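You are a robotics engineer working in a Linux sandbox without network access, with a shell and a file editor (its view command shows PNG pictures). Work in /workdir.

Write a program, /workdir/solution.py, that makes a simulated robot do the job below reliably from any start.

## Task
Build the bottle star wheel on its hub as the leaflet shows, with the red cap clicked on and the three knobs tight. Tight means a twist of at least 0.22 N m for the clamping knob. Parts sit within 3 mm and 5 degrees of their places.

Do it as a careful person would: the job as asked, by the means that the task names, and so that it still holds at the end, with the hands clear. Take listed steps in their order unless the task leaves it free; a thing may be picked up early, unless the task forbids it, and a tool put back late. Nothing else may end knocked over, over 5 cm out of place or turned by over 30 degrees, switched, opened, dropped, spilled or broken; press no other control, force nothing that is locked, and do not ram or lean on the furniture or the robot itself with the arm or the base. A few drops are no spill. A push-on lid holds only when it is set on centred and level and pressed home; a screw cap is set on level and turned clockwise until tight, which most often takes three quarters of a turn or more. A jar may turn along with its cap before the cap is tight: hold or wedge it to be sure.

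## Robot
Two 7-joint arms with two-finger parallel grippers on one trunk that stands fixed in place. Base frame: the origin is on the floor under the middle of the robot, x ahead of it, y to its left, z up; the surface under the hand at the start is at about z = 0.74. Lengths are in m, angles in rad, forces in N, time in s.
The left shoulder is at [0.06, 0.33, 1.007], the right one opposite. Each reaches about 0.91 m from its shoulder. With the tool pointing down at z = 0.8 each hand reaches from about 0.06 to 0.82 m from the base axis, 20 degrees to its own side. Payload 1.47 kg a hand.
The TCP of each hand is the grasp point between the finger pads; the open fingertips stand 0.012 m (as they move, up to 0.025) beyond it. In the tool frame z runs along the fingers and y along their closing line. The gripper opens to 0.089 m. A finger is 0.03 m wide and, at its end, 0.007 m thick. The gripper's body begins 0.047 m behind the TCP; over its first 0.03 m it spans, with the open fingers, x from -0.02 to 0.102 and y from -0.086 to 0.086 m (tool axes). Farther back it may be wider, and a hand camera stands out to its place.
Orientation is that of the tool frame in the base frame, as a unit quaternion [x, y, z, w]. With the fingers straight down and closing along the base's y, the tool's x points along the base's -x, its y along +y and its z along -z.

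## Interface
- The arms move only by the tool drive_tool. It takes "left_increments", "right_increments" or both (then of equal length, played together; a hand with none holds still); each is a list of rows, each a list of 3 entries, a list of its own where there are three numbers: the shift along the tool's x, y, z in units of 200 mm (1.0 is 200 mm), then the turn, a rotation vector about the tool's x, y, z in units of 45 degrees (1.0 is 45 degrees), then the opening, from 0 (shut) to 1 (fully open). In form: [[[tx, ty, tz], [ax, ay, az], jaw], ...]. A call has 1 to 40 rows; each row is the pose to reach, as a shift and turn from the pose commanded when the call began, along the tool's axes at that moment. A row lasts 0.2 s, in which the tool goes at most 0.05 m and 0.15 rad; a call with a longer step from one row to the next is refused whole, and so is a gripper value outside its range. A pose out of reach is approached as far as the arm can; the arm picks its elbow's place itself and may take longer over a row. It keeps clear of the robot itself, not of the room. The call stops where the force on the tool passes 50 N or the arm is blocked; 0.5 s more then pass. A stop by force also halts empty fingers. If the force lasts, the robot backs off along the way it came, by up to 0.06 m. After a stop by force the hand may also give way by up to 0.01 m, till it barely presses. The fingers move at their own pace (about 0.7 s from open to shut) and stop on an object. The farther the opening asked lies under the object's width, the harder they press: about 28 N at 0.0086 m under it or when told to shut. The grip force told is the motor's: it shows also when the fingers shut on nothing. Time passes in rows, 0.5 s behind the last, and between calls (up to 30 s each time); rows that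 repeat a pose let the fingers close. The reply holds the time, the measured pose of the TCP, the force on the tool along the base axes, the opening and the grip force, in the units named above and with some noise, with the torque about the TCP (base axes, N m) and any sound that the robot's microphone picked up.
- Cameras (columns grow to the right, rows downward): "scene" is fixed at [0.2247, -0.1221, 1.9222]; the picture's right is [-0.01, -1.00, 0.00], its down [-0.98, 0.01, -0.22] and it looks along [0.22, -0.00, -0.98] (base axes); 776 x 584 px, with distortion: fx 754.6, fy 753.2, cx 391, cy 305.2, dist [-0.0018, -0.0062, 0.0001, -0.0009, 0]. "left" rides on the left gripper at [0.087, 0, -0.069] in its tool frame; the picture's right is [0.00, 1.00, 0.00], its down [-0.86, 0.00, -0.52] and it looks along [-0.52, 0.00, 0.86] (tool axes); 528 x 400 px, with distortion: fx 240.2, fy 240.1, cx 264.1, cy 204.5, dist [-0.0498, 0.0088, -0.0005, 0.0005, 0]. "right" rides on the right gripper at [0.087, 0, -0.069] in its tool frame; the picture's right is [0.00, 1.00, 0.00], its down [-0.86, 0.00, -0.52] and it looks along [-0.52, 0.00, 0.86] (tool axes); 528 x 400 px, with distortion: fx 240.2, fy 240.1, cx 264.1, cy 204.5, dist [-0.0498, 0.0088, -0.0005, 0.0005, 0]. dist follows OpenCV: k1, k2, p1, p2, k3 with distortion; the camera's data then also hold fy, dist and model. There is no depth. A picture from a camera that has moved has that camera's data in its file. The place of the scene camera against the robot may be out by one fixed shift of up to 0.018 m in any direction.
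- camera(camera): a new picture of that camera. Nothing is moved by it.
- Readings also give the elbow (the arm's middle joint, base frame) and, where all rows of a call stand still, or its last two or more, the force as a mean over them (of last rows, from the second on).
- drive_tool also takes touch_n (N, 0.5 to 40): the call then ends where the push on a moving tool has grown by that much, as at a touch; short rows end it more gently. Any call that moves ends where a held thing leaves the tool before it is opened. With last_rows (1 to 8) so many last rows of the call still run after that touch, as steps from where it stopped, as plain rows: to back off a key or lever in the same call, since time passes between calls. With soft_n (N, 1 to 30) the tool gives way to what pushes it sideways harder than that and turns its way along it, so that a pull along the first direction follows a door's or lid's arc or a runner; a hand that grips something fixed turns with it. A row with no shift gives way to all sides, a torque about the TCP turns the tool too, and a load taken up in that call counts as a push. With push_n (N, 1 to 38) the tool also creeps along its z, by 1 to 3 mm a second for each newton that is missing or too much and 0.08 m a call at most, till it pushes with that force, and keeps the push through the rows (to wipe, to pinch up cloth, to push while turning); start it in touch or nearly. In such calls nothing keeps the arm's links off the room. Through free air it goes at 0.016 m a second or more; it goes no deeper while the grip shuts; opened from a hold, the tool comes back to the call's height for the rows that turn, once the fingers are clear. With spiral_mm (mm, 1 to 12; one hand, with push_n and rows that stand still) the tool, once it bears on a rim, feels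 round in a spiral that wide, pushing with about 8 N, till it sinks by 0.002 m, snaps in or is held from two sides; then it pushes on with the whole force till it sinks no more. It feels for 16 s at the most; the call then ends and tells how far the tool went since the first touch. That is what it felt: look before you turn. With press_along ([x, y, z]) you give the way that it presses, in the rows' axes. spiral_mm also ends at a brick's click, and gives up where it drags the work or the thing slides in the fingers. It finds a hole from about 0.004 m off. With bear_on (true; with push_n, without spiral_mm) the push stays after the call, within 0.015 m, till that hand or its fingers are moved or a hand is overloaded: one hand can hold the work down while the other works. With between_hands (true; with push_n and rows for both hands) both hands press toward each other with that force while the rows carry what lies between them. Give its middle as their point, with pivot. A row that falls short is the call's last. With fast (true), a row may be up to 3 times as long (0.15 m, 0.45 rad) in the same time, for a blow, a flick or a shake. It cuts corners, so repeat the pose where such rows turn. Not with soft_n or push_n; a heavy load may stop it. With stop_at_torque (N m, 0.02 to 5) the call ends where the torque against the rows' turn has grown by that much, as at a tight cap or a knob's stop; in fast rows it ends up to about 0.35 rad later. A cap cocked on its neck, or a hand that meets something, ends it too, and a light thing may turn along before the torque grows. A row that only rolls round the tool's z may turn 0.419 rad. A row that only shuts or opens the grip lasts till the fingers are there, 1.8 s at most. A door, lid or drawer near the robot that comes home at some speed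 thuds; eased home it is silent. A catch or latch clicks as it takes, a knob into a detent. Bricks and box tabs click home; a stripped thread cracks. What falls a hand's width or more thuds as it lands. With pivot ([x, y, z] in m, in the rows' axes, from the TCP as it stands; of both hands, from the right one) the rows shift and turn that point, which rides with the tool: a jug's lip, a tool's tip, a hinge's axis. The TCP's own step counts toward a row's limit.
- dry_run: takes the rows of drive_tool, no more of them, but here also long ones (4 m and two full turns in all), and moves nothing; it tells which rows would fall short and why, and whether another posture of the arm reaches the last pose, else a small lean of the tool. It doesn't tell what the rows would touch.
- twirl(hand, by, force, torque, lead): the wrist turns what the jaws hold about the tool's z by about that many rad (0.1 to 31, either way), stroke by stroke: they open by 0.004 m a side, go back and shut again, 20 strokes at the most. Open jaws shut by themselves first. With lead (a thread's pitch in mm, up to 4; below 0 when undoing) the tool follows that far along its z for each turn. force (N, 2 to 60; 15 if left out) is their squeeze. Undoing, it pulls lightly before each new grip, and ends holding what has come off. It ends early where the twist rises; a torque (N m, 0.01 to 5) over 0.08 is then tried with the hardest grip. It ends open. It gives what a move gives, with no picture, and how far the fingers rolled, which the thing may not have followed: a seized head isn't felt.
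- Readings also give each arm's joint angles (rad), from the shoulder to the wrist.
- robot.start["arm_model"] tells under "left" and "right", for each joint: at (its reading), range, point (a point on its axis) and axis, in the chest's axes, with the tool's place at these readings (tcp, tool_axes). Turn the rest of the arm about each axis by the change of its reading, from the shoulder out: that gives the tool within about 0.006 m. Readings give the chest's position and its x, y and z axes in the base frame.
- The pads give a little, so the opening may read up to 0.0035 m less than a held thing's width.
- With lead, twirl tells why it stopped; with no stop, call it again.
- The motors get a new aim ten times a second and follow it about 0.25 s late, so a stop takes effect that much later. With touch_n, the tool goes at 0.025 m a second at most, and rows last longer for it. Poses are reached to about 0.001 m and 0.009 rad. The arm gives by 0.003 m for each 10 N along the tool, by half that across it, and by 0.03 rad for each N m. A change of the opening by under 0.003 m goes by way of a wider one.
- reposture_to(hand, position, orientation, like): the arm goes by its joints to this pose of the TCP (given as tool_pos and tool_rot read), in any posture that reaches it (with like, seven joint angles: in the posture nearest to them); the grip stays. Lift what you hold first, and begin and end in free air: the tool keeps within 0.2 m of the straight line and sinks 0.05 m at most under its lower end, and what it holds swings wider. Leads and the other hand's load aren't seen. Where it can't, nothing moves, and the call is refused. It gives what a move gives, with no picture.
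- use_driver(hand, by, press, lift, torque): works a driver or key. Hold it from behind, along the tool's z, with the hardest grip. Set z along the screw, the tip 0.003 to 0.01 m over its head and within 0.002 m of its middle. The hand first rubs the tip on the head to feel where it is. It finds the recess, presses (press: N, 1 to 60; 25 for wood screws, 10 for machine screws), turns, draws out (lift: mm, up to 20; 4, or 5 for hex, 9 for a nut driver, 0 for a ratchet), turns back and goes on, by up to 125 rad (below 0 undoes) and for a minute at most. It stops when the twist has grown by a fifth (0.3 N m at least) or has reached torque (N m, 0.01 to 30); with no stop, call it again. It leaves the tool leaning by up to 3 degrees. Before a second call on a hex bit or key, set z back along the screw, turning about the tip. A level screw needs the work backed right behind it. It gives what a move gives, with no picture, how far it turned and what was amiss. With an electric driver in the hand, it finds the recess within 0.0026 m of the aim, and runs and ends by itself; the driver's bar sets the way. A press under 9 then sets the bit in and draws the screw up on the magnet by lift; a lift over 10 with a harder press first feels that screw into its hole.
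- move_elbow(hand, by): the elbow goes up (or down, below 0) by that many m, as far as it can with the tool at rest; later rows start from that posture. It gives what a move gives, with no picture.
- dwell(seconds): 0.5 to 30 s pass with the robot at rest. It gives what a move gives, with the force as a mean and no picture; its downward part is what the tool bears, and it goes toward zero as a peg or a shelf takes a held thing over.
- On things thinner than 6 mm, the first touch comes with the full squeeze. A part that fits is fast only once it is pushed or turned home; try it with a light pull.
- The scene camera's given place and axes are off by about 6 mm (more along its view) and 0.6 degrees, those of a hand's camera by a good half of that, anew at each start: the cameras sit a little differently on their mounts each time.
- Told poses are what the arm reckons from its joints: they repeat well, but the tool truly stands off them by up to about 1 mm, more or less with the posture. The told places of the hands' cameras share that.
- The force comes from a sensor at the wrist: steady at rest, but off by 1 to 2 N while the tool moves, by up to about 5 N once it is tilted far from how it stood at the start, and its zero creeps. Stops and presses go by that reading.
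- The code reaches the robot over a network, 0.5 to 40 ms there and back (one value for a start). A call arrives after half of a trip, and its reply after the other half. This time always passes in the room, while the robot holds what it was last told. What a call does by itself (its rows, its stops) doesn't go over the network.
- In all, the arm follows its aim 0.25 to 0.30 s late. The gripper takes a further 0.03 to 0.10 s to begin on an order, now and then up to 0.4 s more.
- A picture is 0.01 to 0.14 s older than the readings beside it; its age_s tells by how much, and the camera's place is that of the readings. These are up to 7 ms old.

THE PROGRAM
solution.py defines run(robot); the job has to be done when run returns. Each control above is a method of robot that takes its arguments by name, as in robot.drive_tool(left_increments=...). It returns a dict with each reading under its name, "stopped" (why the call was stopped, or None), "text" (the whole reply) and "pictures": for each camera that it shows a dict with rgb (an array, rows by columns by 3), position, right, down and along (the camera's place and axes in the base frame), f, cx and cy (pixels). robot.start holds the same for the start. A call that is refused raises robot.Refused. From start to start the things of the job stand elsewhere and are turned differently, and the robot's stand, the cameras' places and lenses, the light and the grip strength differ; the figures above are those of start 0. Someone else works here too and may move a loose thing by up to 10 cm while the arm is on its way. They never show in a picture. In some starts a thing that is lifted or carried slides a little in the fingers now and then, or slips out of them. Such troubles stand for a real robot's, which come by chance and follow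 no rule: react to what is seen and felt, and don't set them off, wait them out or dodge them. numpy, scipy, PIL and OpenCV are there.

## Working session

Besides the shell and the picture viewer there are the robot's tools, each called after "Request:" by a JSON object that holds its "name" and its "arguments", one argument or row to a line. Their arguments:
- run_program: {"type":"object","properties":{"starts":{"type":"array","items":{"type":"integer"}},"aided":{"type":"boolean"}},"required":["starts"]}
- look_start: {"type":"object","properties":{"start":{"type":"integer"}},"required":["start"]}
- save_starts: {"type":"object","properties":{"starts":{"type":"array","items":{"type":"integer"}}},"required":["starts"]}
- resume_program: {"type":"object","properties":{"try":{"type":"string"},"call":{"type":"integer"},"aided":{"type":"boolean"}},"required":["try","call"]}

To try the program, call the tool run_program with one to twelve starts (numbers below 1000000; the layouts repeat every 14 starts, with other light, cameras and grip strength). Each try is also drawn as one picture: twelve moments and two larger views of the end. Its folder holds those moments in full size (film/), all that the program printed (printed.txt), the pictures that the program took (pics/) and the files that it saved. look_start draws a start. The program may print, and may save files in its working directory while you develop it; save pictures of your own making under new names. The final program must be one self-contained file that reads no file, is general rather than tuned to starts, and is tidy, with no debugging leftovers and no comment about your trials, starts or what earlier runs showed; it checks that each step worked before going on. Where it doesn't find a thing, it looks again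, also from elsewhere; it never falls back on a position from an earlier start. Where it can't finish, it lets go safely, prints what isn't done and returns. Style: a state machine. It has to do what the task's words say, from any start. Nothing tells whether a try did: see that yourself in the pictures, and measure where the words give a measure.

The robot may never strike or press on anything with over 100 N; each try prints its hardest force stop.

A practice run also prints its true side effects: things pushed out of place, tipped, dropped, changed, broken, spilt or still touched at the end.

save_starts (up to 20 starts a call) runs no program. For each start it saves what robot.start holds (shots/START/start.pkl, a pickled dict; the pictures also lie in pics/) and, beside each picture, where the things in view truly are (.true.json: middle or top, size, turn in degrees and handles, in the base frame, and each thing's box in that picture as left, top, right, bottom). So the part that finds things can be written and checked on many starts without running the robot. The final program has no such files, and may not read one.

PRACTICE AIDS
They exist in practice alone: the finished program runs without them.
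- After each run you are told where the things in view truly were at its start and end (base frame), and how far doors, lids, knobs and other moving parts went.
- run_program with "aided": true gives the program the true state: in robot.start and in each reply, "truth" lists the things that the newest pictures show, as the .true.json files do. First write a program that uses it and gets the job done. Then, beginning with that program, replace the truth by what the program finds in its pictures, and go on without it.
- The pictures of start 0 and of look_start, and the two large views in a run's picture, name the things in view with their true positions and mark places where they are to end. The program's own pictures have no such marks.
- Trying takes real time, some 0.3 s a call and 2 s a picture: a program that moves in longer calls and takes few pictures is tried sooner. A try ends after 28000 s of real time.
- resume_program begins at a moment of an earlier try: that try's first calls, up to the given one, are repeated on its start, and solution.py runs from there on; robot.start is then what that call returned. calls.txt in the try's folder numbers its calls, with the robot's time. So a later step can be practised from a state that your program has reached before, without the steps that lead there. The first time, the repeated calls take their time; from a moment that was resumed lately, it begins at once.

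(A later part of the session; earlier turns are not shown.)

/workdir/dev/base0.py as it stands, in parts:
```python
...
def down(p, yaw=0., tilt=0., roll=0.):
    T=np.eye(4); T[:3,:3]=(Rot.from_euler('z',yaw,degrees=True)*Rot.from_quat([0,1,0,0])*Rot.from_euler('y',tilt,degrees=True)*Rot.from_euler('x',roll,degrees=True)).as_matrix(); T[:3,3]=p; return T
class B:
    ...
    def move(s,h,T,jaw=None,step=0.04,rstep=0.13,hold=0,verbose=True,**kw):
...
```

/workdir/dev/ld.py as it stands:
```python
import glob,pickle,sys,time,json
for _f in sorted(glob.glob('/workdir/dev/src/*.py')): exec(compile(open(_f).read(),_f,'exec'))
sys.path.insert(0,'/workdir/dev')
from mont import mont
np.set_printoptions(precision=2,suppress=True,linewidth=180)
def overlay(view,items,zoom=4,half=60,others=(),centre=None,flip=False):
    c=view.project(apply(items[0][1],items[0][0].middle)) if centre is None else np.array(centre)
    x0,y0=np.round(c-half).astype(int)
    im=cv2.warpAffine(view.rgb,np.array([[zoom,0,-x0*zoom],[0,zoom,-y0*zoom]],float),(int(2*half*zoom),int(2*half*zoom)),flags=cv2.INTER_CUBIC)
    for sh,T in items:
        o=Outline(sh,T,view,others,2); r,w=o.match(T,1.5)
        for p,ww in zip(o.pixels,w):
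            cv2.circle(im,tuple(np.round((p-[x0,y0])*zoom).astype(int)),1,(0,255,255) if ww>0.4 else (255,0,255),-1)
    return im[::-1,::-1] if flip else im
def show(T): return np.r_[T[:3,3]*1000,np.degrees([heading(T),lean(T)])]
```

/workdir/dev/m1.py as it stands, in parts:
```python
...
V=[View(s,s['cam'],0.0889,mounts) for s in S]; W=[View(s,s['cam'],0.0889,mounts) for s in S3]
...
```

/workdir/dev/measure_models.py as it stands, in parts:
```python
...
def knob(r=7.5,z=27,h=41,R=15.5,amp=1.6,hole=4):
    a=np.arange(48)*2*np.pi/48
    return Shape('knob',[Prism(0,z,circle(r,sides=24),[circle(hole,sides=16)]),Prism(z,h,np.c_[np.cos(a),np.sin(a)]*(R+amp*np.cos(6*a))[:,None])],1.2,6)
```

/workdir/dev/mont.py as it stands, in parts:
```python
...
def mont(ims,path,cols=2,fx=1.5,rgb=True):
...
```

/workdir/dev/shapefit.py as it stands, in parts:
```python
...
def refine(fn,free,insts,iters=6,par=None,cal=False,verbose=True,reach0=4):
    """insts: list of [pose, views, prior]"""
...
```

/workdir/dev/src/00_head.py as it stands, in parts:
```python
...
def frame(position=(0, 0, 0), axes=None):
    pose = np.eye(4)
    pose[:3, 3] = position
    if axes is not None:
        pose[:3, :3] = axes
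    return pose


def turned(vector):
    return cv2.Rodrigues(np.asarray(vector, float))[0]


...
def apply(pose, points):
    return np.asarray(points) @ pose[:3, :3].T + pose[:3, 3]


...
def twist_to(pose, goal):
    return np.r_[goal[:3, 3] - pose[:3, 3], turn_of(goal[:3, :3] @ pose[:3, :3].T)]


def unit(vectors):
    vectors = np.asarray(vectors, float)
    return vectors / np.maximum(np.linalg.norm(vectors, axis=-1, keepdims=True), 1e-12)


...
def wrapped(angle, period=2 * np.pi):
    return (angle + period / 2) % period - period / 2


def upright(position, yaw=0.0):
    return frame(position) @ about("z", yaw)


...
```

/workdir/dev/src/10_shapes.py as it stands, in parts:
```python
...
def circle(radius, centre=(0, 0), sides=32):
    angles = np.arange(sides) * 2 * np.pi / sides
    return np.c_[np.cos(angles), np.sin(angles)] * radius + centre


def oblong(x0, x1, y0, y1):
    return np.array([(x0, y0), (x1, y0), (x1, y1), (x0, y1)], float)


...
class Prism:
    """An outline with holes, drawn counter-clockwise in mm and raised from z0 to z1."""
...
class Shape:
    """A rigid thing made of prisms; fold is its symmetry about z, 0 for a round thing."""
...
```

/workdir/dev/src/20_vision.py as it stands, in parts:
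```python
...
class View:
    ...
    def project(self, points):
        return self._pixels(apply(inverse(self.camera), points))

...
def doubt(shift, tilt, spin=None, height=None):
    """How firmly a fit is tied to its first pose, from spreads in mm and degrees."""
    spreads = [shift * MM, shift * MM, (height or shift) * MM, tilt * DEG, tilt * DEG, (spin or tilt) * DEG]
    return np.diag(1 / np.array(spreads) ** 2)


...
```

View /workdir/view/a.png

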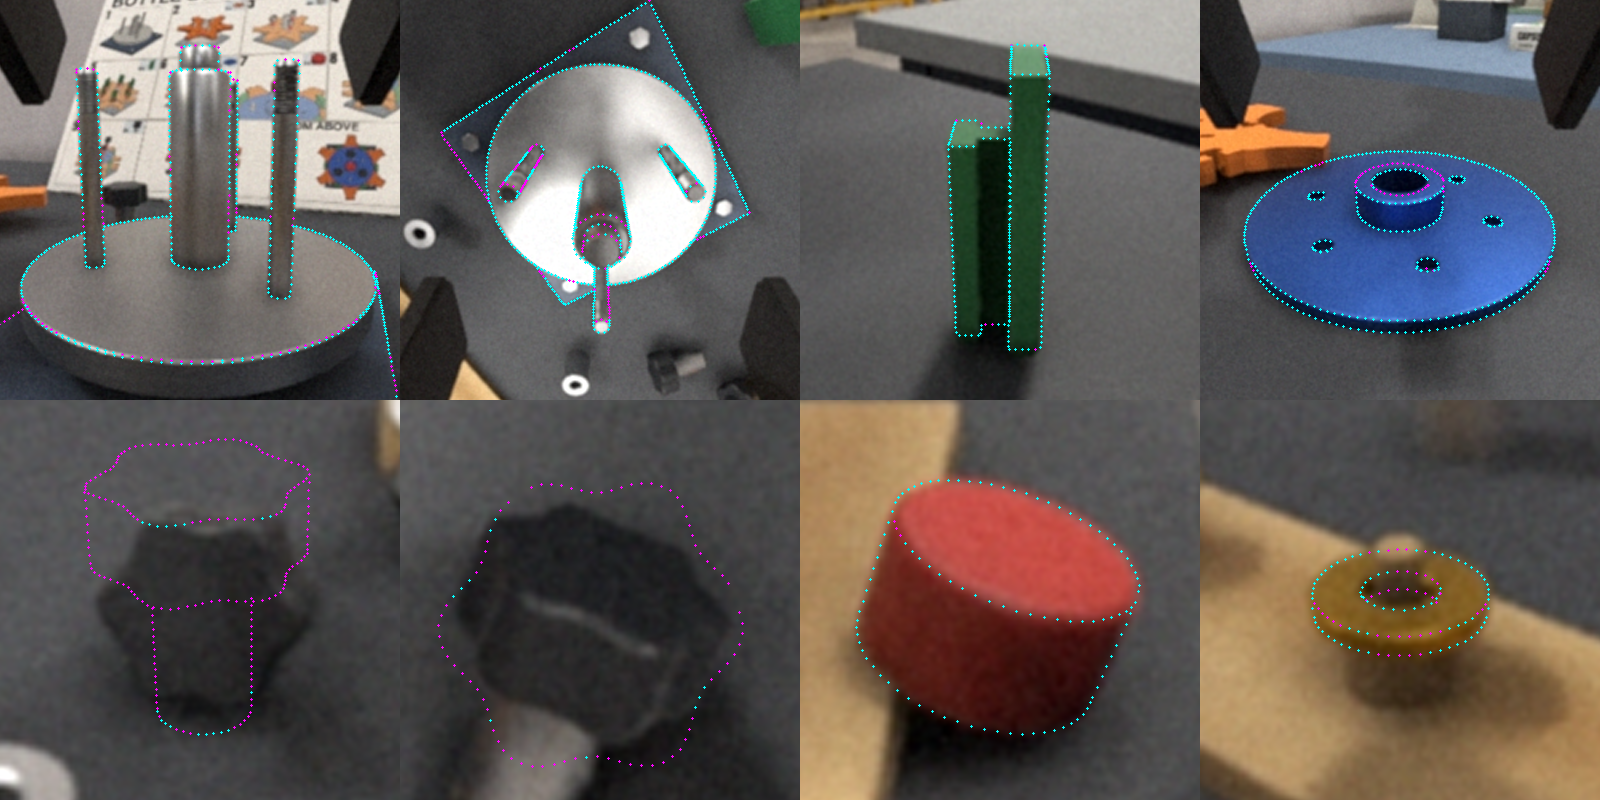

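```bash
cd /workdir; cat >> dev/measure_models.py <<'E'
def tray(a=56,b=81,bh=4,px=30,py=54,ox=18,oy=19,ix=14,iy=15,h=20):
    return Shape('tray',[Prism(0,bh,oblong(-a,a,-b,b))]+[Prism(bh,h,oblong(-ox,ox,-oy,oy)+(i*px,j*py),[oblong(-ix,ix,-iy,iy)+(i*px,j*py)]) for i in(-1,1) for j in (-1,0,1)],2.5,2)
def rail(a=25,b=265,h=8):
    return Shape('rail',[Prism(0,h,oblong(-a,a,-b,b))],3,2,'wood')
def riser(r=50,h=18):
    return Shape('riser',[Prism(0,h,circle(r,sides=48))],2.5,0,'wood')
E
python3 - <<'E'
exec(open('dev/m1.py').read())
flat=doubt(10,0.01,10,0.01)
K=knob()
def at(c,R): return frame(c,R)@frame(-K.middle)
vs=V[31:35]+V[23:25]+[W[2],W[9]]
c=[fit(K,at((0.497,-0.313,0.756),turned(UP*a)@turned([0,np.pi/2,0])@turned(UP*s)),vs,prior=doubt(10,10),reaches=(6,3)) for a in np.radians([140,160,180]) for s in (0,0.5)]
b1=max(c,key=lambda r:r[1]); print(show(b1[0]),b1[1])
c=[fit(K,frame((0.516,-0.354,0.781),turned([a,b,0])@turned([0,np.pi,0])@turned(UP*s)),V[33:35]+[W[9],V[23],W[0],W[7]],prior=doubt(10,10),reaches=(6,3)) for a in (-0.2,0,0.2) for b in(-0.2,0,0.2) for s in (0,0.5)]
b2=max(c,key=lambda r:r[1]); print(show(b2[0]),b2[1])
I=[[b1[0],vs,doubt(10,10)],[b2[0],V[33:35]+[W[9],V[23],W[0],W[7]],doubt(10,10)],[upright((0.638,-0.048,0.74),2*DEG),[V[14],V[29],V[30],V[28],W[6],W[12],W[13],W[2]],flat]]
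pk=refine(knob,'r z h R amp hole'.split(),I,8); K=knob(**pk)
I2=[[upright((0.355,0.205,0.74)),[V[12],V[13],W[18]],flat]]
pt=refine(tray,'a b px py ox oy ix iy h'.split(),I2,10,reach0=8); TR=tray(**pt)
I3=[[upright((0.33,-0.16,0.74)),[W[1],W[10],W[11],W[18],V[13],V[36],V[37],V[38],V[40]],flat]]
pr=refine(rail,'a b h'.split(),I3,10,reach0=10); RA=rail(**pr)
I4=[[upright((0.575,-0.40,0.74)),[W[9],W[1],W[0],V[34],V[44],V[45],V[46]],doubt(10,0.01,0.01,0.01)]]
pr=refine(riser,'r h'.split(),I4,10,reach0=12); RI=riser(**pr)
p1=overlay(V[11],[(K,upright((0.534,0.349,0.725)))],10,20,flip=True); 
def raw(v,P,half=20):
    c=v.project(np.array(P)); x,y=np.round(c).astype(int); return cv2.resize(np.clip(v.rgb[y-half:y+half,x-half:x+half].astype(int)*2,0,255).astype('u1'),(400,400),interpolation=cv2.INTER_CUBIC)[::-1,::-1]
mont([overlay(V[32],[(K,I[0][0])],4,50),overlay(V[34],[(K,I[1][0])],5,40,flip=True),raw(V[11],(0.534,0.349,0.745)),raw(W[18],(0.338,0.112,0.75)),overlay(V[12],[(TR,I2[0][0])],1.6,125),overlay(W[18],[(TR,I2[0][0])],2,100),overlay(W[1],[(RA,I3[0][0])],0.8,250),overlay(W[9],[(RI,I4[0][0])],2,100)],'view/a.png',4,1)
E
```

```text
[ 515.33 -320.76  756.57 -113.35   90.06] 0.19170150873894606
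[ 517.02 -353.79  779.93 -164.66  156.59] 0.2739360607284641
knob {'r': 7.7, 'z': 27.13, 'h': 39.81, 'R': 15.07, 'amp': 1.2, 'hole': 4.3} agree 0.53 [array([ 515.61, -321.11,  757.51, -113.48,   91.16]), array([ 517.17, -354.03,  780.16, -174.37,  143.78]), array([638.08, -47.72, 740.  ,   2.1 ,   0.01])]
tray {'a': 55.22, 'b': 83.12, 'px': 30.03, 'py': 54.92, 'ox': 18.72, 'oy': 21.27, 'ix': 14.61, 'iy': 14.64, 'h': 17.95} agree 0.23 [array([360.43, 209.21, 739.98,  -0.06,   0.03])]
rail {'a': 24.73, 'b': 269.49, 'h': 7.11} agree 0.61 [array([ 330.19, -165.19,  740.11,   -0.  ,    0.06])]
riser {'r': 54.63, 'h': 16.19} agree 0.50 [array([ 575.41, -419.34,  740.02,    0.  ,    0.15])]
```

View /workdir/view/a.png

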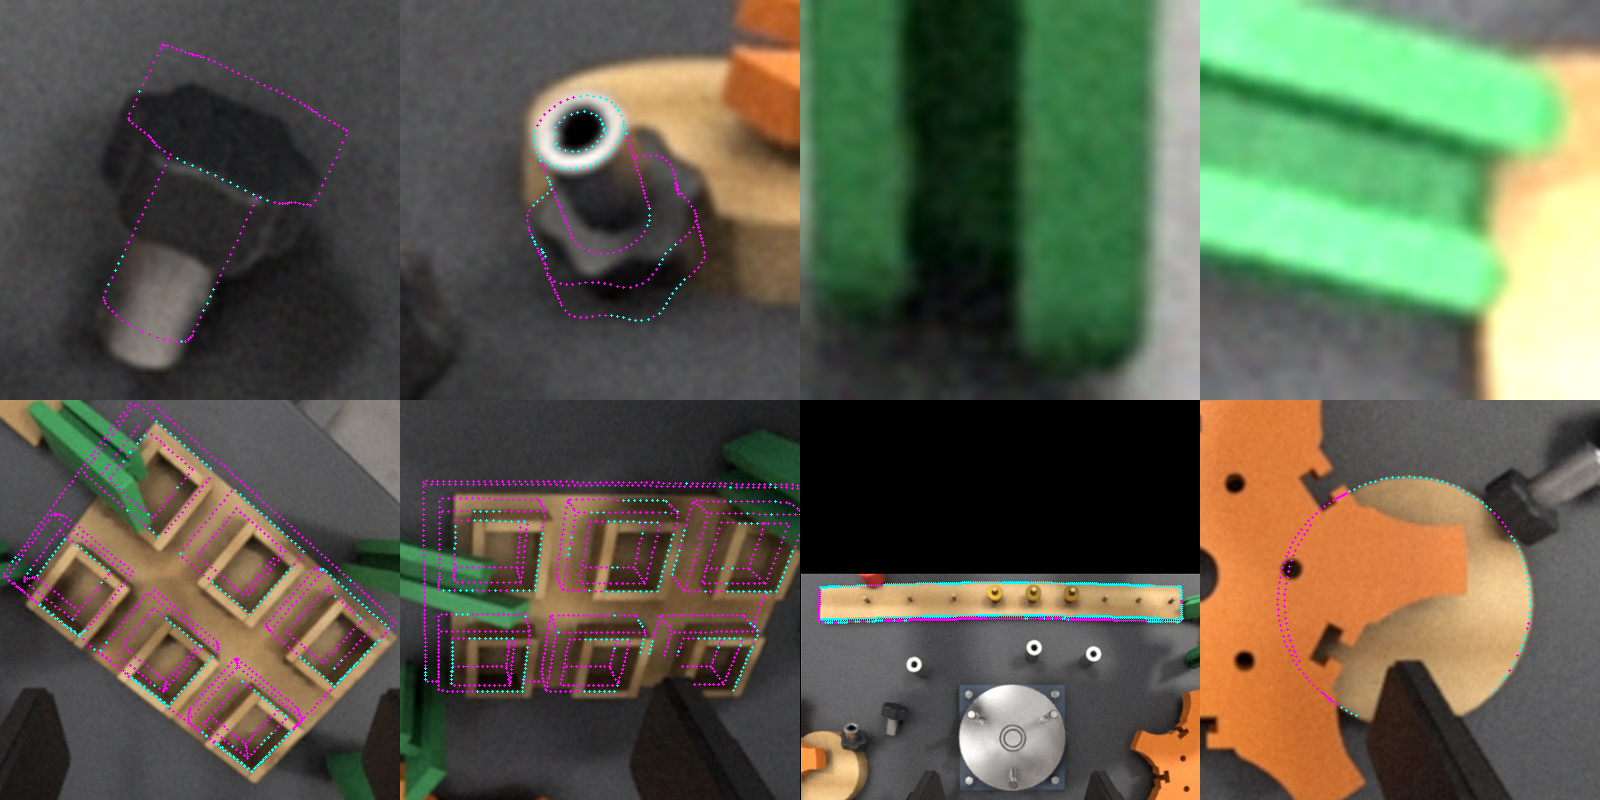

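```bash
cd /workdir
cat > dev/src/30_arm.py <<'E'


# ---------------------------------------------------------------- the arms

FULL_OPEN = 0.0889
LIMIT_MARGIN = 0.12


class Arm:
    """One arm: its kinematics, its latest readings and its moves."""

    def __init__(self, rig, hand):
        self.rig, self.hand = rig, hand
        start = rig.robot.start
        model = start["arm_model"][hand]
        chest = frame(start["chest position"], np.array(start["chest axes"]).T)
        self.zero = np.array(model["at"])
        self.limits = np.array(model["range"]) + [LIMIT_MARGIN, -LIMIT_MARGIN]
        self.pivots = apply(chest, model["point"])
        self.axes = unit(model["axis"]) @ chest[:3, :3].T
        axes = Rotation.from_matrix(np.array(model["tool_axes"]).T).as_matrix()
        self.tool_at_zero = chest @ frame(model["tcp"], axes)
        self.shoulder = self.pivots[0]
        self.side = 1 if hand == "left" else -1
        self.jaw = 1.0
        self.aim = None

    def reading(self, name):
        return np.array(self.rig.readings[f"{self.hand}_{name}"])

    @property
    def pose(self):
        return frame(self.reading("tool_pos"), Rotation.from_quat(self.reading("tool_rot")).as_matrix())

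    @property
    def joints(self):
        return self.reading("joint angles")

    @property
    def opening(self):
        return float(self.reading("opening"))

    def forward(self, joints):
        """The tool's pose, and a point on and the direction of each joint's axis."""
        turn, shift, pivots, axes = np.eye(3), np.zeros(3), [], []
        for pivot, axis, angle in zip(self.pivots, self.axes, joints - self.zero):
            pivots.append(turn @ pivot + shift)
            axes.append(turn @ axis)
            turn = turn @ turned(axis * angle)
            shift = pivots[-1] - turn @ pivot
        return frame(shift, turn) @ self.tool_at_zero, np.array(pivots), np.array(axes)

    def _step(self, joints, goal, pull=0.0):
        """One damped least-squares step toward the goal; pull raises the elbow."""
        pose, pivots, axes = self.forward(joints)
        jacobian = np.vstack([np.cross(axes, pose[:3, 3] - pivots).T, 0.3 * axes.T])
        error = twist_to(pose, goal) * [1, 1, 1, 0.3, 0.3, 0.3]
        wish = np.zeros(7)
        wish[2] = -pull * joints[2]
        solved = np.linalg.solve(jacobian @ jacobian.T + 1e-4 * np.eye(6), error - jacobian @ wish)
        step = wish + jacobian.T @ solved
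        return joints + step / max(1, np.abs(step).max() / 0.5), np.linalg.norm(error)

    def _allowed(self, joints):
        return bool(np.all((joints > self.limits[:, 0]) & (joints < self.limits[:, 1])) and joints[3] > 0.45)

    def posture(self, goal):
        """Joint angles that reach the goal with the elbow up, or None."""
        wrist = goal[:3, 3] - 0.247 * goal[:3, 2] - self.shoulder
        if np.linalg.norm(wrist) > 0.72:
            return None
        joints = np.array([np.arctan2(wrist[1], wrist[0]) * self.axes[0, 2], 0.2, 0, 1.8, 0, 1.4, 0])
        pose, _, axes = self.forward(joints)
        level = turned(np.cross(goal[:3, 2], pose[:3, 2])) @ goal[:3, 0]
        joints[6] = np.arctan2(np.cross(pose[:3, 0], level) @ axes[6], pose[:3, 0] @ level)
        for count in range(40):
            joints, error = self._step(joints, goal, 0.7 if count < 20 else 0)
            if error < 2e-4 and (abs(joints[2]) < 0.1 or count >= 20):
                joints[6] = wrapped(joints[6])
                return joints if self._allowed(joints) else None
        return None

    def follow(self, joints, path):
        """The joint angles along a path of poses, or None if the arm cannot keep to it."""
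        trail = []
        for goal in path:
            before = joints
            for _ in range(3):
                joints, error = self._step(joints, goal)
            if error > 0.003 or np.abs(joints - before).max() > 0.6 or not self._allowed(joints):
                return None
            trail.append(joints)
        return trail
E
cat > dev/e3.py <<'E'
def run(robot):
    b=B(robot); h='right'
    def st(tag,T):
        r=b.last; print(tag,'t',r['clock'],np.round((b.T(h)[:3,3]-T[:3,3])*1e3,2),np.round(Rot.from_matrix(T[:3,:3].T@b.T(h)[:3,:3]).as_rotvec()*1e3,1),r[h+'_contact_force'],r[h+'_wrist_torque'],r[h+'_opening'],r[h+'_grasp_force'],r['stopped'])
    def rows(rs,**kw): b.last=robot.drive_tool(**{h+'_increments':rs},**kw)
    z=[[0,0,0],[0,0,0],1]
    T=down([0.5,-0.25,0.95],-40); b.move(h,T,verbose=False); st('move',T)
    for i in range(2): rows([z]); st('zero',T)
    b.last=robot.dwell(seconds=1); st('dwell',T)
    for i in range(3): b.move(h,T,verbose=False); st('again',T)
    for i in range(4): rows([[[0.0005/0.2,0,0],[0,0,0],1]]); st('+.5x',T)
    for i in range(3): rows([[[0,0,0.0003/0.2],[0,0,0],1]]); st('+.3z',T)
    for i in range(3): rows([[[0,0,0],[0.003/0.785,0,0],1]]); st('+3mrad',T)
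    T=down([0.4,-0.35,0.95],-40); b.move(h,T,verbose=False,hold=3); st('move hold3',T)
    T=down([0.5,-0.25,0.95],-40); b.move(h,T,verbose=False,hold=3); st('move hold3',T)
    T=down([0.5,-0.25,0.90],-40); b.move(h,T,verbose=False,step=0.01); st('slow',T)
    for j in (0.5,0.48,0.2,0,1):
        rows([[[0,0,0],[0,0,0],j]]); st('jaw %s'%j,T)
    print(b.last['text'][-400:])
    for yaw,tilt,p,like in[(-200,0,[0.5,-0.25,1.0],[0.18,0.2,0,1.8,0,1.4,0.5]),(20,31,[0.55,-0.5,1.0],[-0.3,0.2,0,1.8,0,1.4,-2.9]),(-90,60,[0.45,-0.3,0.95],[0,0.2,0,1.8,0,1.4,-1.5])]:
        T=down(p,yaw,tilt); t0=time.time()
        b.last=robot.reposture_to(hand=h,position=p,orientation=list(Rot.from_matrix(T[:3,:3]).as_quat()),like=like); st('repost',T); print(b.last[h+'_joint angles'],time.time()-t0)
        rows([z]); st('zero',T)
    print(b.last['text'][:200])
E
cat dev/base0.py dev/e3.py > solution.py
```

```text
(no output)
```

Request:
{"name": "run_program", "arguments": {
  "starts": [0]
}}

```text
start 0: the program ran to its end; ended at 42 s after 31 calls; force stops 0; side effects: none; picture: runs/005_start0/film.png
truly, at the start (base frame, m): star plate middle [0.575, 0.12, 0.764], turned -82.0 degrees; star plate middle [0.563, -0.515, 0.759], turned 3.0 degrees; pocket pad middle [0.294, 0.261, 0.775], turned 25.0 degrees; pocket pad middle [0.412, 0.122, 0.775], turned 61.0 degrees; pocket pad middle [0.662, -0.117, 0.775], turned -179.0 degrees; pocket pad middle [0.379, 0.335, 0.775], turned -129.0 degrees; pocket pad middle [0.534, 0.349, 0.775], turned 40.0 degrees; pocket pad middle [0.338, 0.136, 0.764], turned -10.0 degrees; spacer middle [0.412, -0.121, 0.755], turned 177.0 degrees; brass washer middle [0.33, -0.067, 0.759], turned -90.0 degrees; spacer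 middle [0.433, -0.279, 0.755], turned 146.0 degrees; brass washer middle [0.33, -0.12, 0.759], turned -90.0 degrees; spacer middle [0.42, -0.042, 0.755], turned -51.0 degrees; brass washer middle [0.33, -0.173, 0.759], turned -90.0 degrees; clamp disc middle [0.408, -0.548, 0.75], turned -76.0 degrees; clamping knob middle [0.638, -0.048, 0.76], turned -178.0 degrees
truly, at the end (base frame, m): star plate middle [0.575, 0.12, 0.764], turned -82.0 degrees; star plate middle [0.563, -0.515, 0.759], turned 3.0 degrees; pocket pad middle [0.294, 0.261, 0.775], turned 25.0 degrees; pocket pad middle [0.412, 0.122, 0.775], turned 61.0 degrees; pocket pad middle [0.662, -0.117, 0.775], turned -179.0 degrees; pocket pad middle [0.379, 0.335, 0.775], turned -129.0 degrees; pocket pad middle [0.534, 0.349, 0.775], turned 40.0 degrees; pocket pad middle [0.338, 0.136, 0.764], turned -10.0 degrees; spacer middle [0.412, -0.121, 0.755], turned 177.0 degrees; brass washer middle [0.33, -0.067, 0.759], turned -90.0 degrees; spacer middle [0.433, -0.279, 0.755], turned 146.0 degrees; brass washer middle [0.33, -0.12, 0.759], turned -90.0 degrees; spacer middle [0.42, -0.042, 0.755], turned -51.0 degrees; brass washer middle [0.33, -0.173, 0.759], turned -90.0 degrees; clamp disc middle [0.408, -0.548, 0.75], turned -76.0 degrees; clamping knob middle [0.638, -0.048, 0.76], turned -178.0 degrees
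.   1.8 -0.3] [ 0.7  1.9 -0.2] [0.0, 0.2, 0.3] [-0.03, 0.01, 0.0] 0.0889 0.1 None
+3mrad t 14.3 [-1.9  1.8 -0.3] [ 0.7  1.9 -0.2] [-0.1, 0.2, 0.4] [-0.04, 0.0, 0.0] 0.0889 0.0 None
+3mrad t 15.0 [-2.   1.8 -0.3] [ 0.7  1.9 -0.2] [-0.1, 0.2, 0.2] [-0.03, -0.01, 0.01] 0.0889 0.0 None
move hold3 t 17.0 [0.1 0.2 0.4] [ 4.4  0.5 -6.6] [-0.2, -0.3, -0.1] [0.04, -0.02, 0.0] 0.0889 0.1 None
move hold3 t 19.0 [ 1.1 -0.9 -0.3] [ 4.3 -5.8  4.2] [0.1, -0.3, 0.1] [0.04, 0.03, 0.0] 0.0889 0.1 None
slow t 20.6 [-0.6  0.2  0. ] [-1.2  2.6  4.2] [0.2, -0.4, -0.1] [0.05, 0.03, 0.0] 0.0889 0.0 None
jaw 0.5 t 21.7 [-0.7  0.2 -0.1] [-1.2  2.6  4.2] [-0.1, -0.1, -0.3] [0.02, -0.01, 0.0] 0.0445 0.2 None
jaw 0.48 t 23.1 [-0.7  0.2 -0.1] [-1.2  2.6  4.2] [0.0, -0.1, -0.2] [0.01, 0.0, 0.0] 0.0424 0.0 None
jaw 0.2 t 24.0 [-0.7  0.2 -0.1] [-1.2  2.6  4.2] [0.1, -0.2, -0.4] [0.04, 0.02, 0.0] 0.0172 0.1 None
jaw 0 t 25.0 [-0.7  0.2 -0.1] [-1.2  2.6  4.2] [-0.1, -0.2, -0.3] [0.02, -0.01, 0.0] 0.0 20.4 None
jaw 1 t 26.4 [-0.7  0.2 -0.1] [-1.2  2.6  4.2] [0.1, -0.3, -0.3] [0.05, 0.02, 0.0] 0.0889 0.0 None
ight_mean force: [0.04, -0.22, -0.35]
right_wrist_torque: [0.05, 0.02, 0.0]
right_opening: 0.0889
right_grasp_force: 0.0
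right_joint angles: [1.826, -0.476, -1.541, 2.208, -0.564, 1.025, -1.836]
right_elbow: [0.1441, -0.4459, 1.2681]
right joints allow a turn about the tool's z of: [5.236, -1.571]
chest position: [0.0, 0.0001, 1.0069]
chest axes: [[1.0, 0.0, 0.0], [0.0, 1.0, 0.0], [0.0, 0.0, 1.0]]
repost t 29.8 [0.  0.5 0.3] [-3.9  0.7  0.6] [-0.1, -0.4, -0.2] [0.06, -0.01, 0.0] 0.0889 0.1 None
[0.208, -0.094, -0.023, 2.049, -0.007, 1.187, 0.536] 3.188572645187378
zero t 30.6 [-0.2  0.4  0.4] [-3.9  0.7 -1.3] [-0.1, -0.3, -0.2] [0.05, -0.01, 0.0] 0.0889 0.1 None
repost t 34.5 [ 0.3 -0.4  0. ] [-3.3 -0.7  1.8] [-0.4, 0.0, 0.3] [-0.02, -0.07, 0.01] 0.0889 0.0 None
[-2.702, -1.36, 1.225, 1.084, 0.969, 2.187, 1.822] 3.4797909259796143
zero t 35.3 [ 0.2 -0.3 -0.1] [ 0.3 -4.3 -1.3] [-0.5, -0.1, 0.5] [0.01, -0.09, 0.0] 0.0889 0.0 None
repost t 40.8 [0.  0.1 0. ] [ 0.3 -1.5  5.1] [1.3, -1.3, 1.0] [-0.07, 0.04, 0.21] 0.0889 0.1 None
[-0.988, 0.061, 0.567, 2.264, 0.888, 1.473, -2.384] 5.286224126815796
zero t 41.5 [ 0.1 -0.1  0.3] [-1.6 -3.5  5.6] [1.1, -1.4, 0.9] [-0.04, 0.03, 0.19] 0.0889 0.0 None
clock: 41.5
left_tool_pos: [0.452, 0.0981, 1.0521]
left_tool_rot: [0.0, 1.0, 0.0, 0.0]
left_contact_force: [-0.2, 0.2, 0.0]
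left_mean force: [-0.22, 0.14, 0.01]
left_wrist_torque: [-0.03, -0.02, -0.01
```

```bash
cd /workdir; head -28 runs/005_start0/printed.txt
```

```text
move t 1.9 [-0.6 -0.3 -0.1] [ 1.2 -2.6  4.2] [0.0, 0.3, -0.1] [-0.03, 0.0, 0.0] 0.0889 0.0 None
zero t 2.7 [-0.4 -0.5  0. ] [-0.7 -1.9  4.2] [-0.1, 0.0, 0.0] [0.0, -0.01, 0.01] 0.0889 0.0 None
zero t 3.4 [-0.4 -0.5  0.1] [-0.7 -1.9  4.2] [0.0, 0.1, -0.1] [-0.02, 0.0, 0.01] 0.0889 0.1 None
dwell t 5.0 [-0.4 -0.5  0.1] [-0.7 -1.9  4.2] [0.1, 0.0, -0.1] [-0.01, 0.02, 0.0] 0.0889 0.1 None
again t 5.8 [ 0.6 -0.5 -0.1] [-0.7 -1.9 -4. ] [0.2, 0.1, -0.2] [-0.01, 0.03, 0.01] 0.0889 0.0 None
again t 6.5 [ 0.   0.1 -0.2] [2.6 1.2 4.2] [0.5, -0.1, 0.2] [0.0, 0.06, 0.01] 0.0889 0.0 None
again t 7.3 [ 0.   0.6 -0.3] [ 0.7  1.9 -0.2] [0.1, 0.1, -0.3] [-0.02, 0.01, 0.0] 0.0889 0.0 None
+.5x t 8.1 [-0.9  0.8 -0.3] [ 1.9 -0.7 -0.2] [0.0, 0.4, -0.6] [-0.06, -0.01, 0.0] 0.0889 0.0 None
+.5x t 8.8 [-0.9  0.6 -0.3] [ 0.7  1.9 -0.2] [-0.2, 0.2, -0.3] [-0.03, -0.02, 0.0] 0.0889 0.1 None
+.5x t 9.6 [-0.8  1.7 -0.3] [ 0.7  1.9 -0.2] [-0.1, 0.1, 0.2] [-0.02, -0.01, 0.0] 0.0889 0.0 None
+.5x t 10.4 [-2.   1.8 -0.3] [ 1.9 -0.7 -0.2] [-0.2, 0.2, 0.1] [-0.03, -0.02, 0.0] 0.0889 0.0 None
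+.3z t 11.2 [-2.   1.8 -0.3] [ 0.7  1.9 -0.2] [-0.1, 0.3, 0.3] [-0.04, -0.01, 0.0] 0.0889 0.0 None
+.3z t 11.9 [-2.   1.8 -0.3] [ 0.7  1.9 -0.2] [-0.1, 0.0, 0.2] [0.0, -0.01, 0.0] 0.0889 0.0 None
+.3z t 12.7 [-2.   1.8 -0.3] [ 0.7  1.9 -0.2] [-0.1, 0.2, 0.2] [-0.03, -0.01, 0.0] 0.0889 0.0 None
+3mrad t 13.5 [-2.   1.8 -0.3] [ 0.7  1.9 -0.2] [0.0, 0.2, 0.3] [-0.03, 0.01, 0.0] 0.0889 0.1 None
+3mrad t 14.3 [-1.9  1.8 -0.3] [ 0.7  1.9 -0.2] [-0.1, 0.2, 0.4] [-0.04, 0.0, 0.0] 0.0889 0.0 None
+3mrad t 15.0 [-2.   1.8 -0.3] [ 0.7  1.9 -0.2] [-0.1, 0.2, 0.2] [-0.03, -0.01, 0.01] 0.0889 0.0 None
move hold3 t 17.0 [0.1 0.2 0.4] [ 4.4  0.5 -6.6] [-0.2, -0.3, -0.1] [0.04, -0.02, 0.0] 0.0889 0.1 None
move hold3 t 19.0 [ 1.1 -0.9 -0.3] [ 4.3 -5.8  4.2] [0.1, -0.3, 0.1] [0.04, 0.03, 0.0] 0.0889 0.1 None
slow t 20.6 [-0.6  0.2  0. ] [-1.2  2.6  4.2] [0.2, -0.4, -0.1] [0.05, 0.03, 0.0] 0.0889 0.0 None
jaw 0.5 t 21.7 [-0.7  0.2 -0.1] [-1.2  2.6  4.2] [-0.1, -0.1, -0.3] [0.02, -0.01, 0.0] 0.0445 0.2 None
jaw 0.48 t 23.1 [-0.7  0.2 -0.1] [-1.2  2.6  4.2] [0.0, -0.1, -0.2] [0.01, 0.0, 0.0] 0.0424 0.0 None
jaw 0.2 t 24.0 [-0.7  0.2 -0.1] [-1.2  2.6  4.2] [0.1, -0.2, -0.4] [0.04, 0.02, 0.0] 0.0172 0.1 None
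jaw 0 t 25.0 [-0.7  0.2 -0.1] [-1.2  2.6  4.2] [-0.1, -0.2, -0.3] [0.02, -0.01, 0.0] 0.0 20.4 None
jaw 1 t 26.4 [-0.7  0.2 -0.1] [-1.2  2.6  4.2] [0.1, -0.3, -0.3] [0.05, 0.02, 0.0] 0.0889 0.0 None
ight_mean force: [0.04, -0.22, -0.35]
right_wrist_torque: [0.05, 0.02, 0.0]
right_opening: 0.0889
```

```bash
cd /workdir; cat > dev/e4.py <<'E'
def run(robot):
    b=B(robot); h='right'; out=[]
    T=down([0.5,-0.2,0.95],0)
    def st(tag):
        r=b.last; out.append('%s %s %s %s'%(tag,np.round((b.T(h)[:3,3]-T[:3,3])*1e3,1),np.round(Rot.from_matrix(T[:3,:3].T@b.T(h)[:3,:3]).as_rotvec()*1e3).astype(int),np.round((np.array(r[h+'_joint angles'])-q0)*1e3).astype(int)))
    def rows(rs,**kw): b.last=robot.drive_tool(**{h+'_increments':rs},**kw)
    b.move(h,T,verbose=False); q0=np.array(b.last[h+'_joint angles']); st('move')
    for name,t,r,n in [('x',[0.6,0,0],[0,0,0],6),('-x',[-0.6,0,0],[0,0,0],6),('y',[0,0.3,0],[0,0,0],6),('z',[0,0,0.6],[0,0,0],5),('rz',[0,0,0],[0,0,6],5),('rx',[0,0,0],[6,0,0],4)]:
        for i in range(n): rows([[[v/200 for v in t],[v/785.4 for v in r],1]]); st(name)
    for i in range(4):
        rows([[[0,0,-0.05],[0,0,0],1],[[0,0,0],[0,0,0],1]]); st('updown')
    for i in range(4):
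        rows([[[0,0,-0.05],[0,0,0],1]]); rows([[[0,0,0.05],[0,0,0],1]]); st('up,down')
    for i in range(4):
        rows([[[0,0,0.0025*k],[0,0,0],1] for k in range(1,11)],touch_n=5); st('touch 5mm')
    open('o.txt','w').write('\n'.join(out))
E
cat dev/base0.py dev/e4.py > solution.py
```

```text
(no output)
```

Request:
{"name": "run_program", "arguments": {
  "starts": [1]
}}

```text
start 1: the program ran to its end; ended at 47 s after 49 calls; force stops 0; side effects: none; picture: runs/006_start1/film.png
truly, at the start (base frame, m): star plate middle [0.575, 0.02, 0.764], turned -82.0 degrees; star plate middle [0.542, -0.529, 0.764], turned -46.0 degrees; pocket pad middle [0.498, 0.167, 0.775], turned -73.0 degrees; pocket pad middle [0.289, 0.141, 0.775], turned -51.0 degrees; pocket pad middle [0.506, 0.237, 0.775], turned 55.0 degrees; pocket pad middle [0.427, 0.241, 0.775], turned 1.0 degrees; pocket pad middle [0.382, 0.011, 0.75], turned 3.0 degrees; pocket pad middle [0.372, 0.329, 0.775], turned -5.0 degrees; spacer middle [0.419, -0.097, 0.755], turned 15.0 degrees; brass washer middle [0.33, -0.167, 0.759], turned -90.0 degrees; spacer middle [0.383, 0.091, 0.759], turned -2.0 degrees; brass washer middle [0.33, -0.22, 0.759], turned -90.0 degrees; spacer middle [0.544, -0.141, 0.755], turned 161.0 degrees; brass washer middle [0.33, -0.273, 0.759], turned -90.0 degrees; clamp disc middle [0.474, -0.637, 0.75], turned -120.0 degrees; clamping knob middle [0.408, -0.182, 0.76], turned -34.0 degrees
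truly, at the end (base frame, m): star plate middle [0.575, 0.02, 0.764], turned -82.0 degrees; star plate middle [0.542, -0.529, 0.764], turned -46.0 degrees; pocket pad middle [0.498, 0.167, 0.775], turned -73.0 degrees; pocket pad middle [0.289, 0.141, 0.775], turned -51.0 degrees; pocket pad middle [0.506, 0.237, 0.775], turned 55.0 degrees; pocket pad middle [0.427, 0.241, 0.775], turned 1.0 degrees; pocket pad middle [0.382, 0.011, 0.75], turned 3.0 degrees; pocket pad middle [0.372, 0.329, 0.775], turned -5.0 degrees; spacer middle [0.419, -0.097, 0.755], turned 15.0 degrees; brass washer middle [0.33, -0.167, 0.759], turned -90.0 degrees; spacer middle [0.383, 0.091, 0.759], turned -2.0 degrees; brass washer middle [0.33, -0.22, 0.759], turned -90.0 degrees; spacer middle [0.544, -0.141, 0.755], turned 161.0 degrees; brass washer middle [0.33, -0.273, 0.759], turned -90.0 degrees; clamp disc middle [0.474, -0.637, 0.75], turned -120.0 degrees; clamping knob middle [0.408, -0.182, 0.76], turned -34.0 degrees
```

```bash
cd /workdir; cat runs/006_start1/o.txt
```

```text
move [-0.3 -0.2  0.9] [0 4 0] [0 0 0 0 0 0 0]
x [-0.3  0.  -0.2] [-2  0  0] [-9 -4 10  7 -5 -7  3]
x [-1.7  0.  -0.2] [-4  0  0] [-28 -11  29  12 -12  -7   8]
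x [-1.6  0.  -0.1] [-2  0  0] [-26 -11  29  11 -11  -7   8]
x [-2.4  0.6 -0.2] [-2  0  0] [-33 -13  38  14 -14  -7  12]
x [-3.  -0.5 -0.6] [-2  0  0] [-44 -18  49  16 -19  -6  15]
x [-3.  -0.4 -0.5] [-2  0  0] [-44 -18  47  16 -19  -6  15]
-x [-3.  -0.4 -0.5] [-2  0  0] [-44 -18  47  16 -19  -6  15]
-x [-2.4  0.6 -0.2] [-2  0  0] [-33 -13  38  12 -14  -7  12]
-x [-1.7 -0.3  0.1] [-2  0  0] [-26  -9  29  11 -11  -7   8]
-x [-1.8 -0.2  0. ] [-2  0  0] [-26  -9  29  11 -11  -7   8]
-x [-0.1  0.1  0.1] [-2  0  0] [-9 -2  8  5 -2 -7  1]
-x [-0.2  0.   0. ] [-2  0  0] [-11  -2  10   5  -2  -7   1]
y [-0.2  0.   0. ] [-2  0  0] [-11  -2  10   5  -2  -7   1]
y [-0.2  0.   0. ] [-2  0  0] [-11  -2  10   5  -2  -7   1]
y [0.6 0.7 0. ] [-2  0  0] [ 2  3 -2  4  3 -7  0]
y [0.5 0.8 0. ] [-2  0  0] [ 2  3 -2  4  2 -7  0]
y [-0.5  1.6 -0.1] [-2 -2  0] [-5  1  7  5  0 -7  3]
y [-0.5  1.4 -0.1] [-2  0  0] [-5  1  7  5  0 -7  3]
z [-0.5  1.4 -0.1] [-2  0  0] [-5  1  7  5  0 -7  3]
z [-0.5  1.5 -0.8] [-2  0  0] [  0   3   1   7   2 -11   1]
z [-0.5  1.3 -2.1] [-2  0  0] [  3   5  -4   9   3 -14   0]
z [-0.4  1.8 -2. ] [-4  0  0] [ 19 -16 -13   7 -19  -9  17]
z [-0.1  1.7 -2.7] [-2  0  0] [ 23 -14 -16   9 -18 -13  17]
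rz [-0.1  1.6 -2.7] [-2  0  8] [ 21 -13 -14   9 -16 -13  24]
rz [-0.1  1.7 -2.7] [-2  0  8] [ 21 -13 -14   9 -16 -13  24]
rz [-0.1  1.6 -2.7] [-2  0 18] [ 19  -9 -14   9 -14 -14  31]
rz [-0.1  1.6 -2.7] [-2  0 26] [ 17  -7 -14  11 -11 -14  38]
rz [-0.1  1.6 -2.7] [-2  0 26] [ 17  -7 -14  11 -11 -14  38]
rx [ 0.1  1.3 -2.6] [ 6  4 28] [ 44   3 -40   2  -4  -6  33]
rx [-0.1  1.8 -2.6] [10 -4 26] [ 26   5 -20   7 -11 -13  40]
rx [ 0.   1.7 -2.6] [18  2 26] [ 52  15 -47   0  -4  -4  35]
rx [-0.3  2.2 -2.6] [20 -4 26] [ 51 -13 -32   4 -44  -2  66]
updown [ 0.1  2.  -2.3] [22 -4 26] [ 54  -9 -35   2 -40   0  64]
updown [ 0.2  1.4 -2.9] [22 -4 26] [ 52  -7 -37   4 -39  -2  61]
updown [ 0.1  1.8 -2.5] [22 -4 26] [ 51  -7 -35   2 -37  -2  61]
updown [ 0.2  1.3 -2.6] [22 -4 26] [ 61 -28 -39   0 -61   5  78]
up,down [-0.1  1.3 -3.1] [22 -4 26] [ 63 -28 -40   2 -60   3  78]
up,down [-0.3  1.2 -2.5] [22 -4 26] [ 59 -27 -37   0 -58   3  76]
up,down [-0.5  1.7 -3.1] [22 -4 26] [ 56 -25 -35   2 -58   3  76]
up,down [-0.5  1.4 -3. ] [22 -4 26] [ 52 -25 -32   4 -56   1  76]
touch 5mm [-0.1  2.  -8.3] [22 -4 26] [ 85 -20 -68  11 -54 -14  75]
touch 5mm [ -0.5   1.8 -12.8] [22 -4 26] [ 99 -20 -84  21 -56 -28  75]
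touch 5mm [ -0.2   1.7 -18. ] [22 -6 26] [ 133  -20 -119   28  -60  -42   76]
touch 5mm [ -0.3   1.4 -23.6] [22 -6 26] [ 157  -23 -145   39  -67  -56   82]
```

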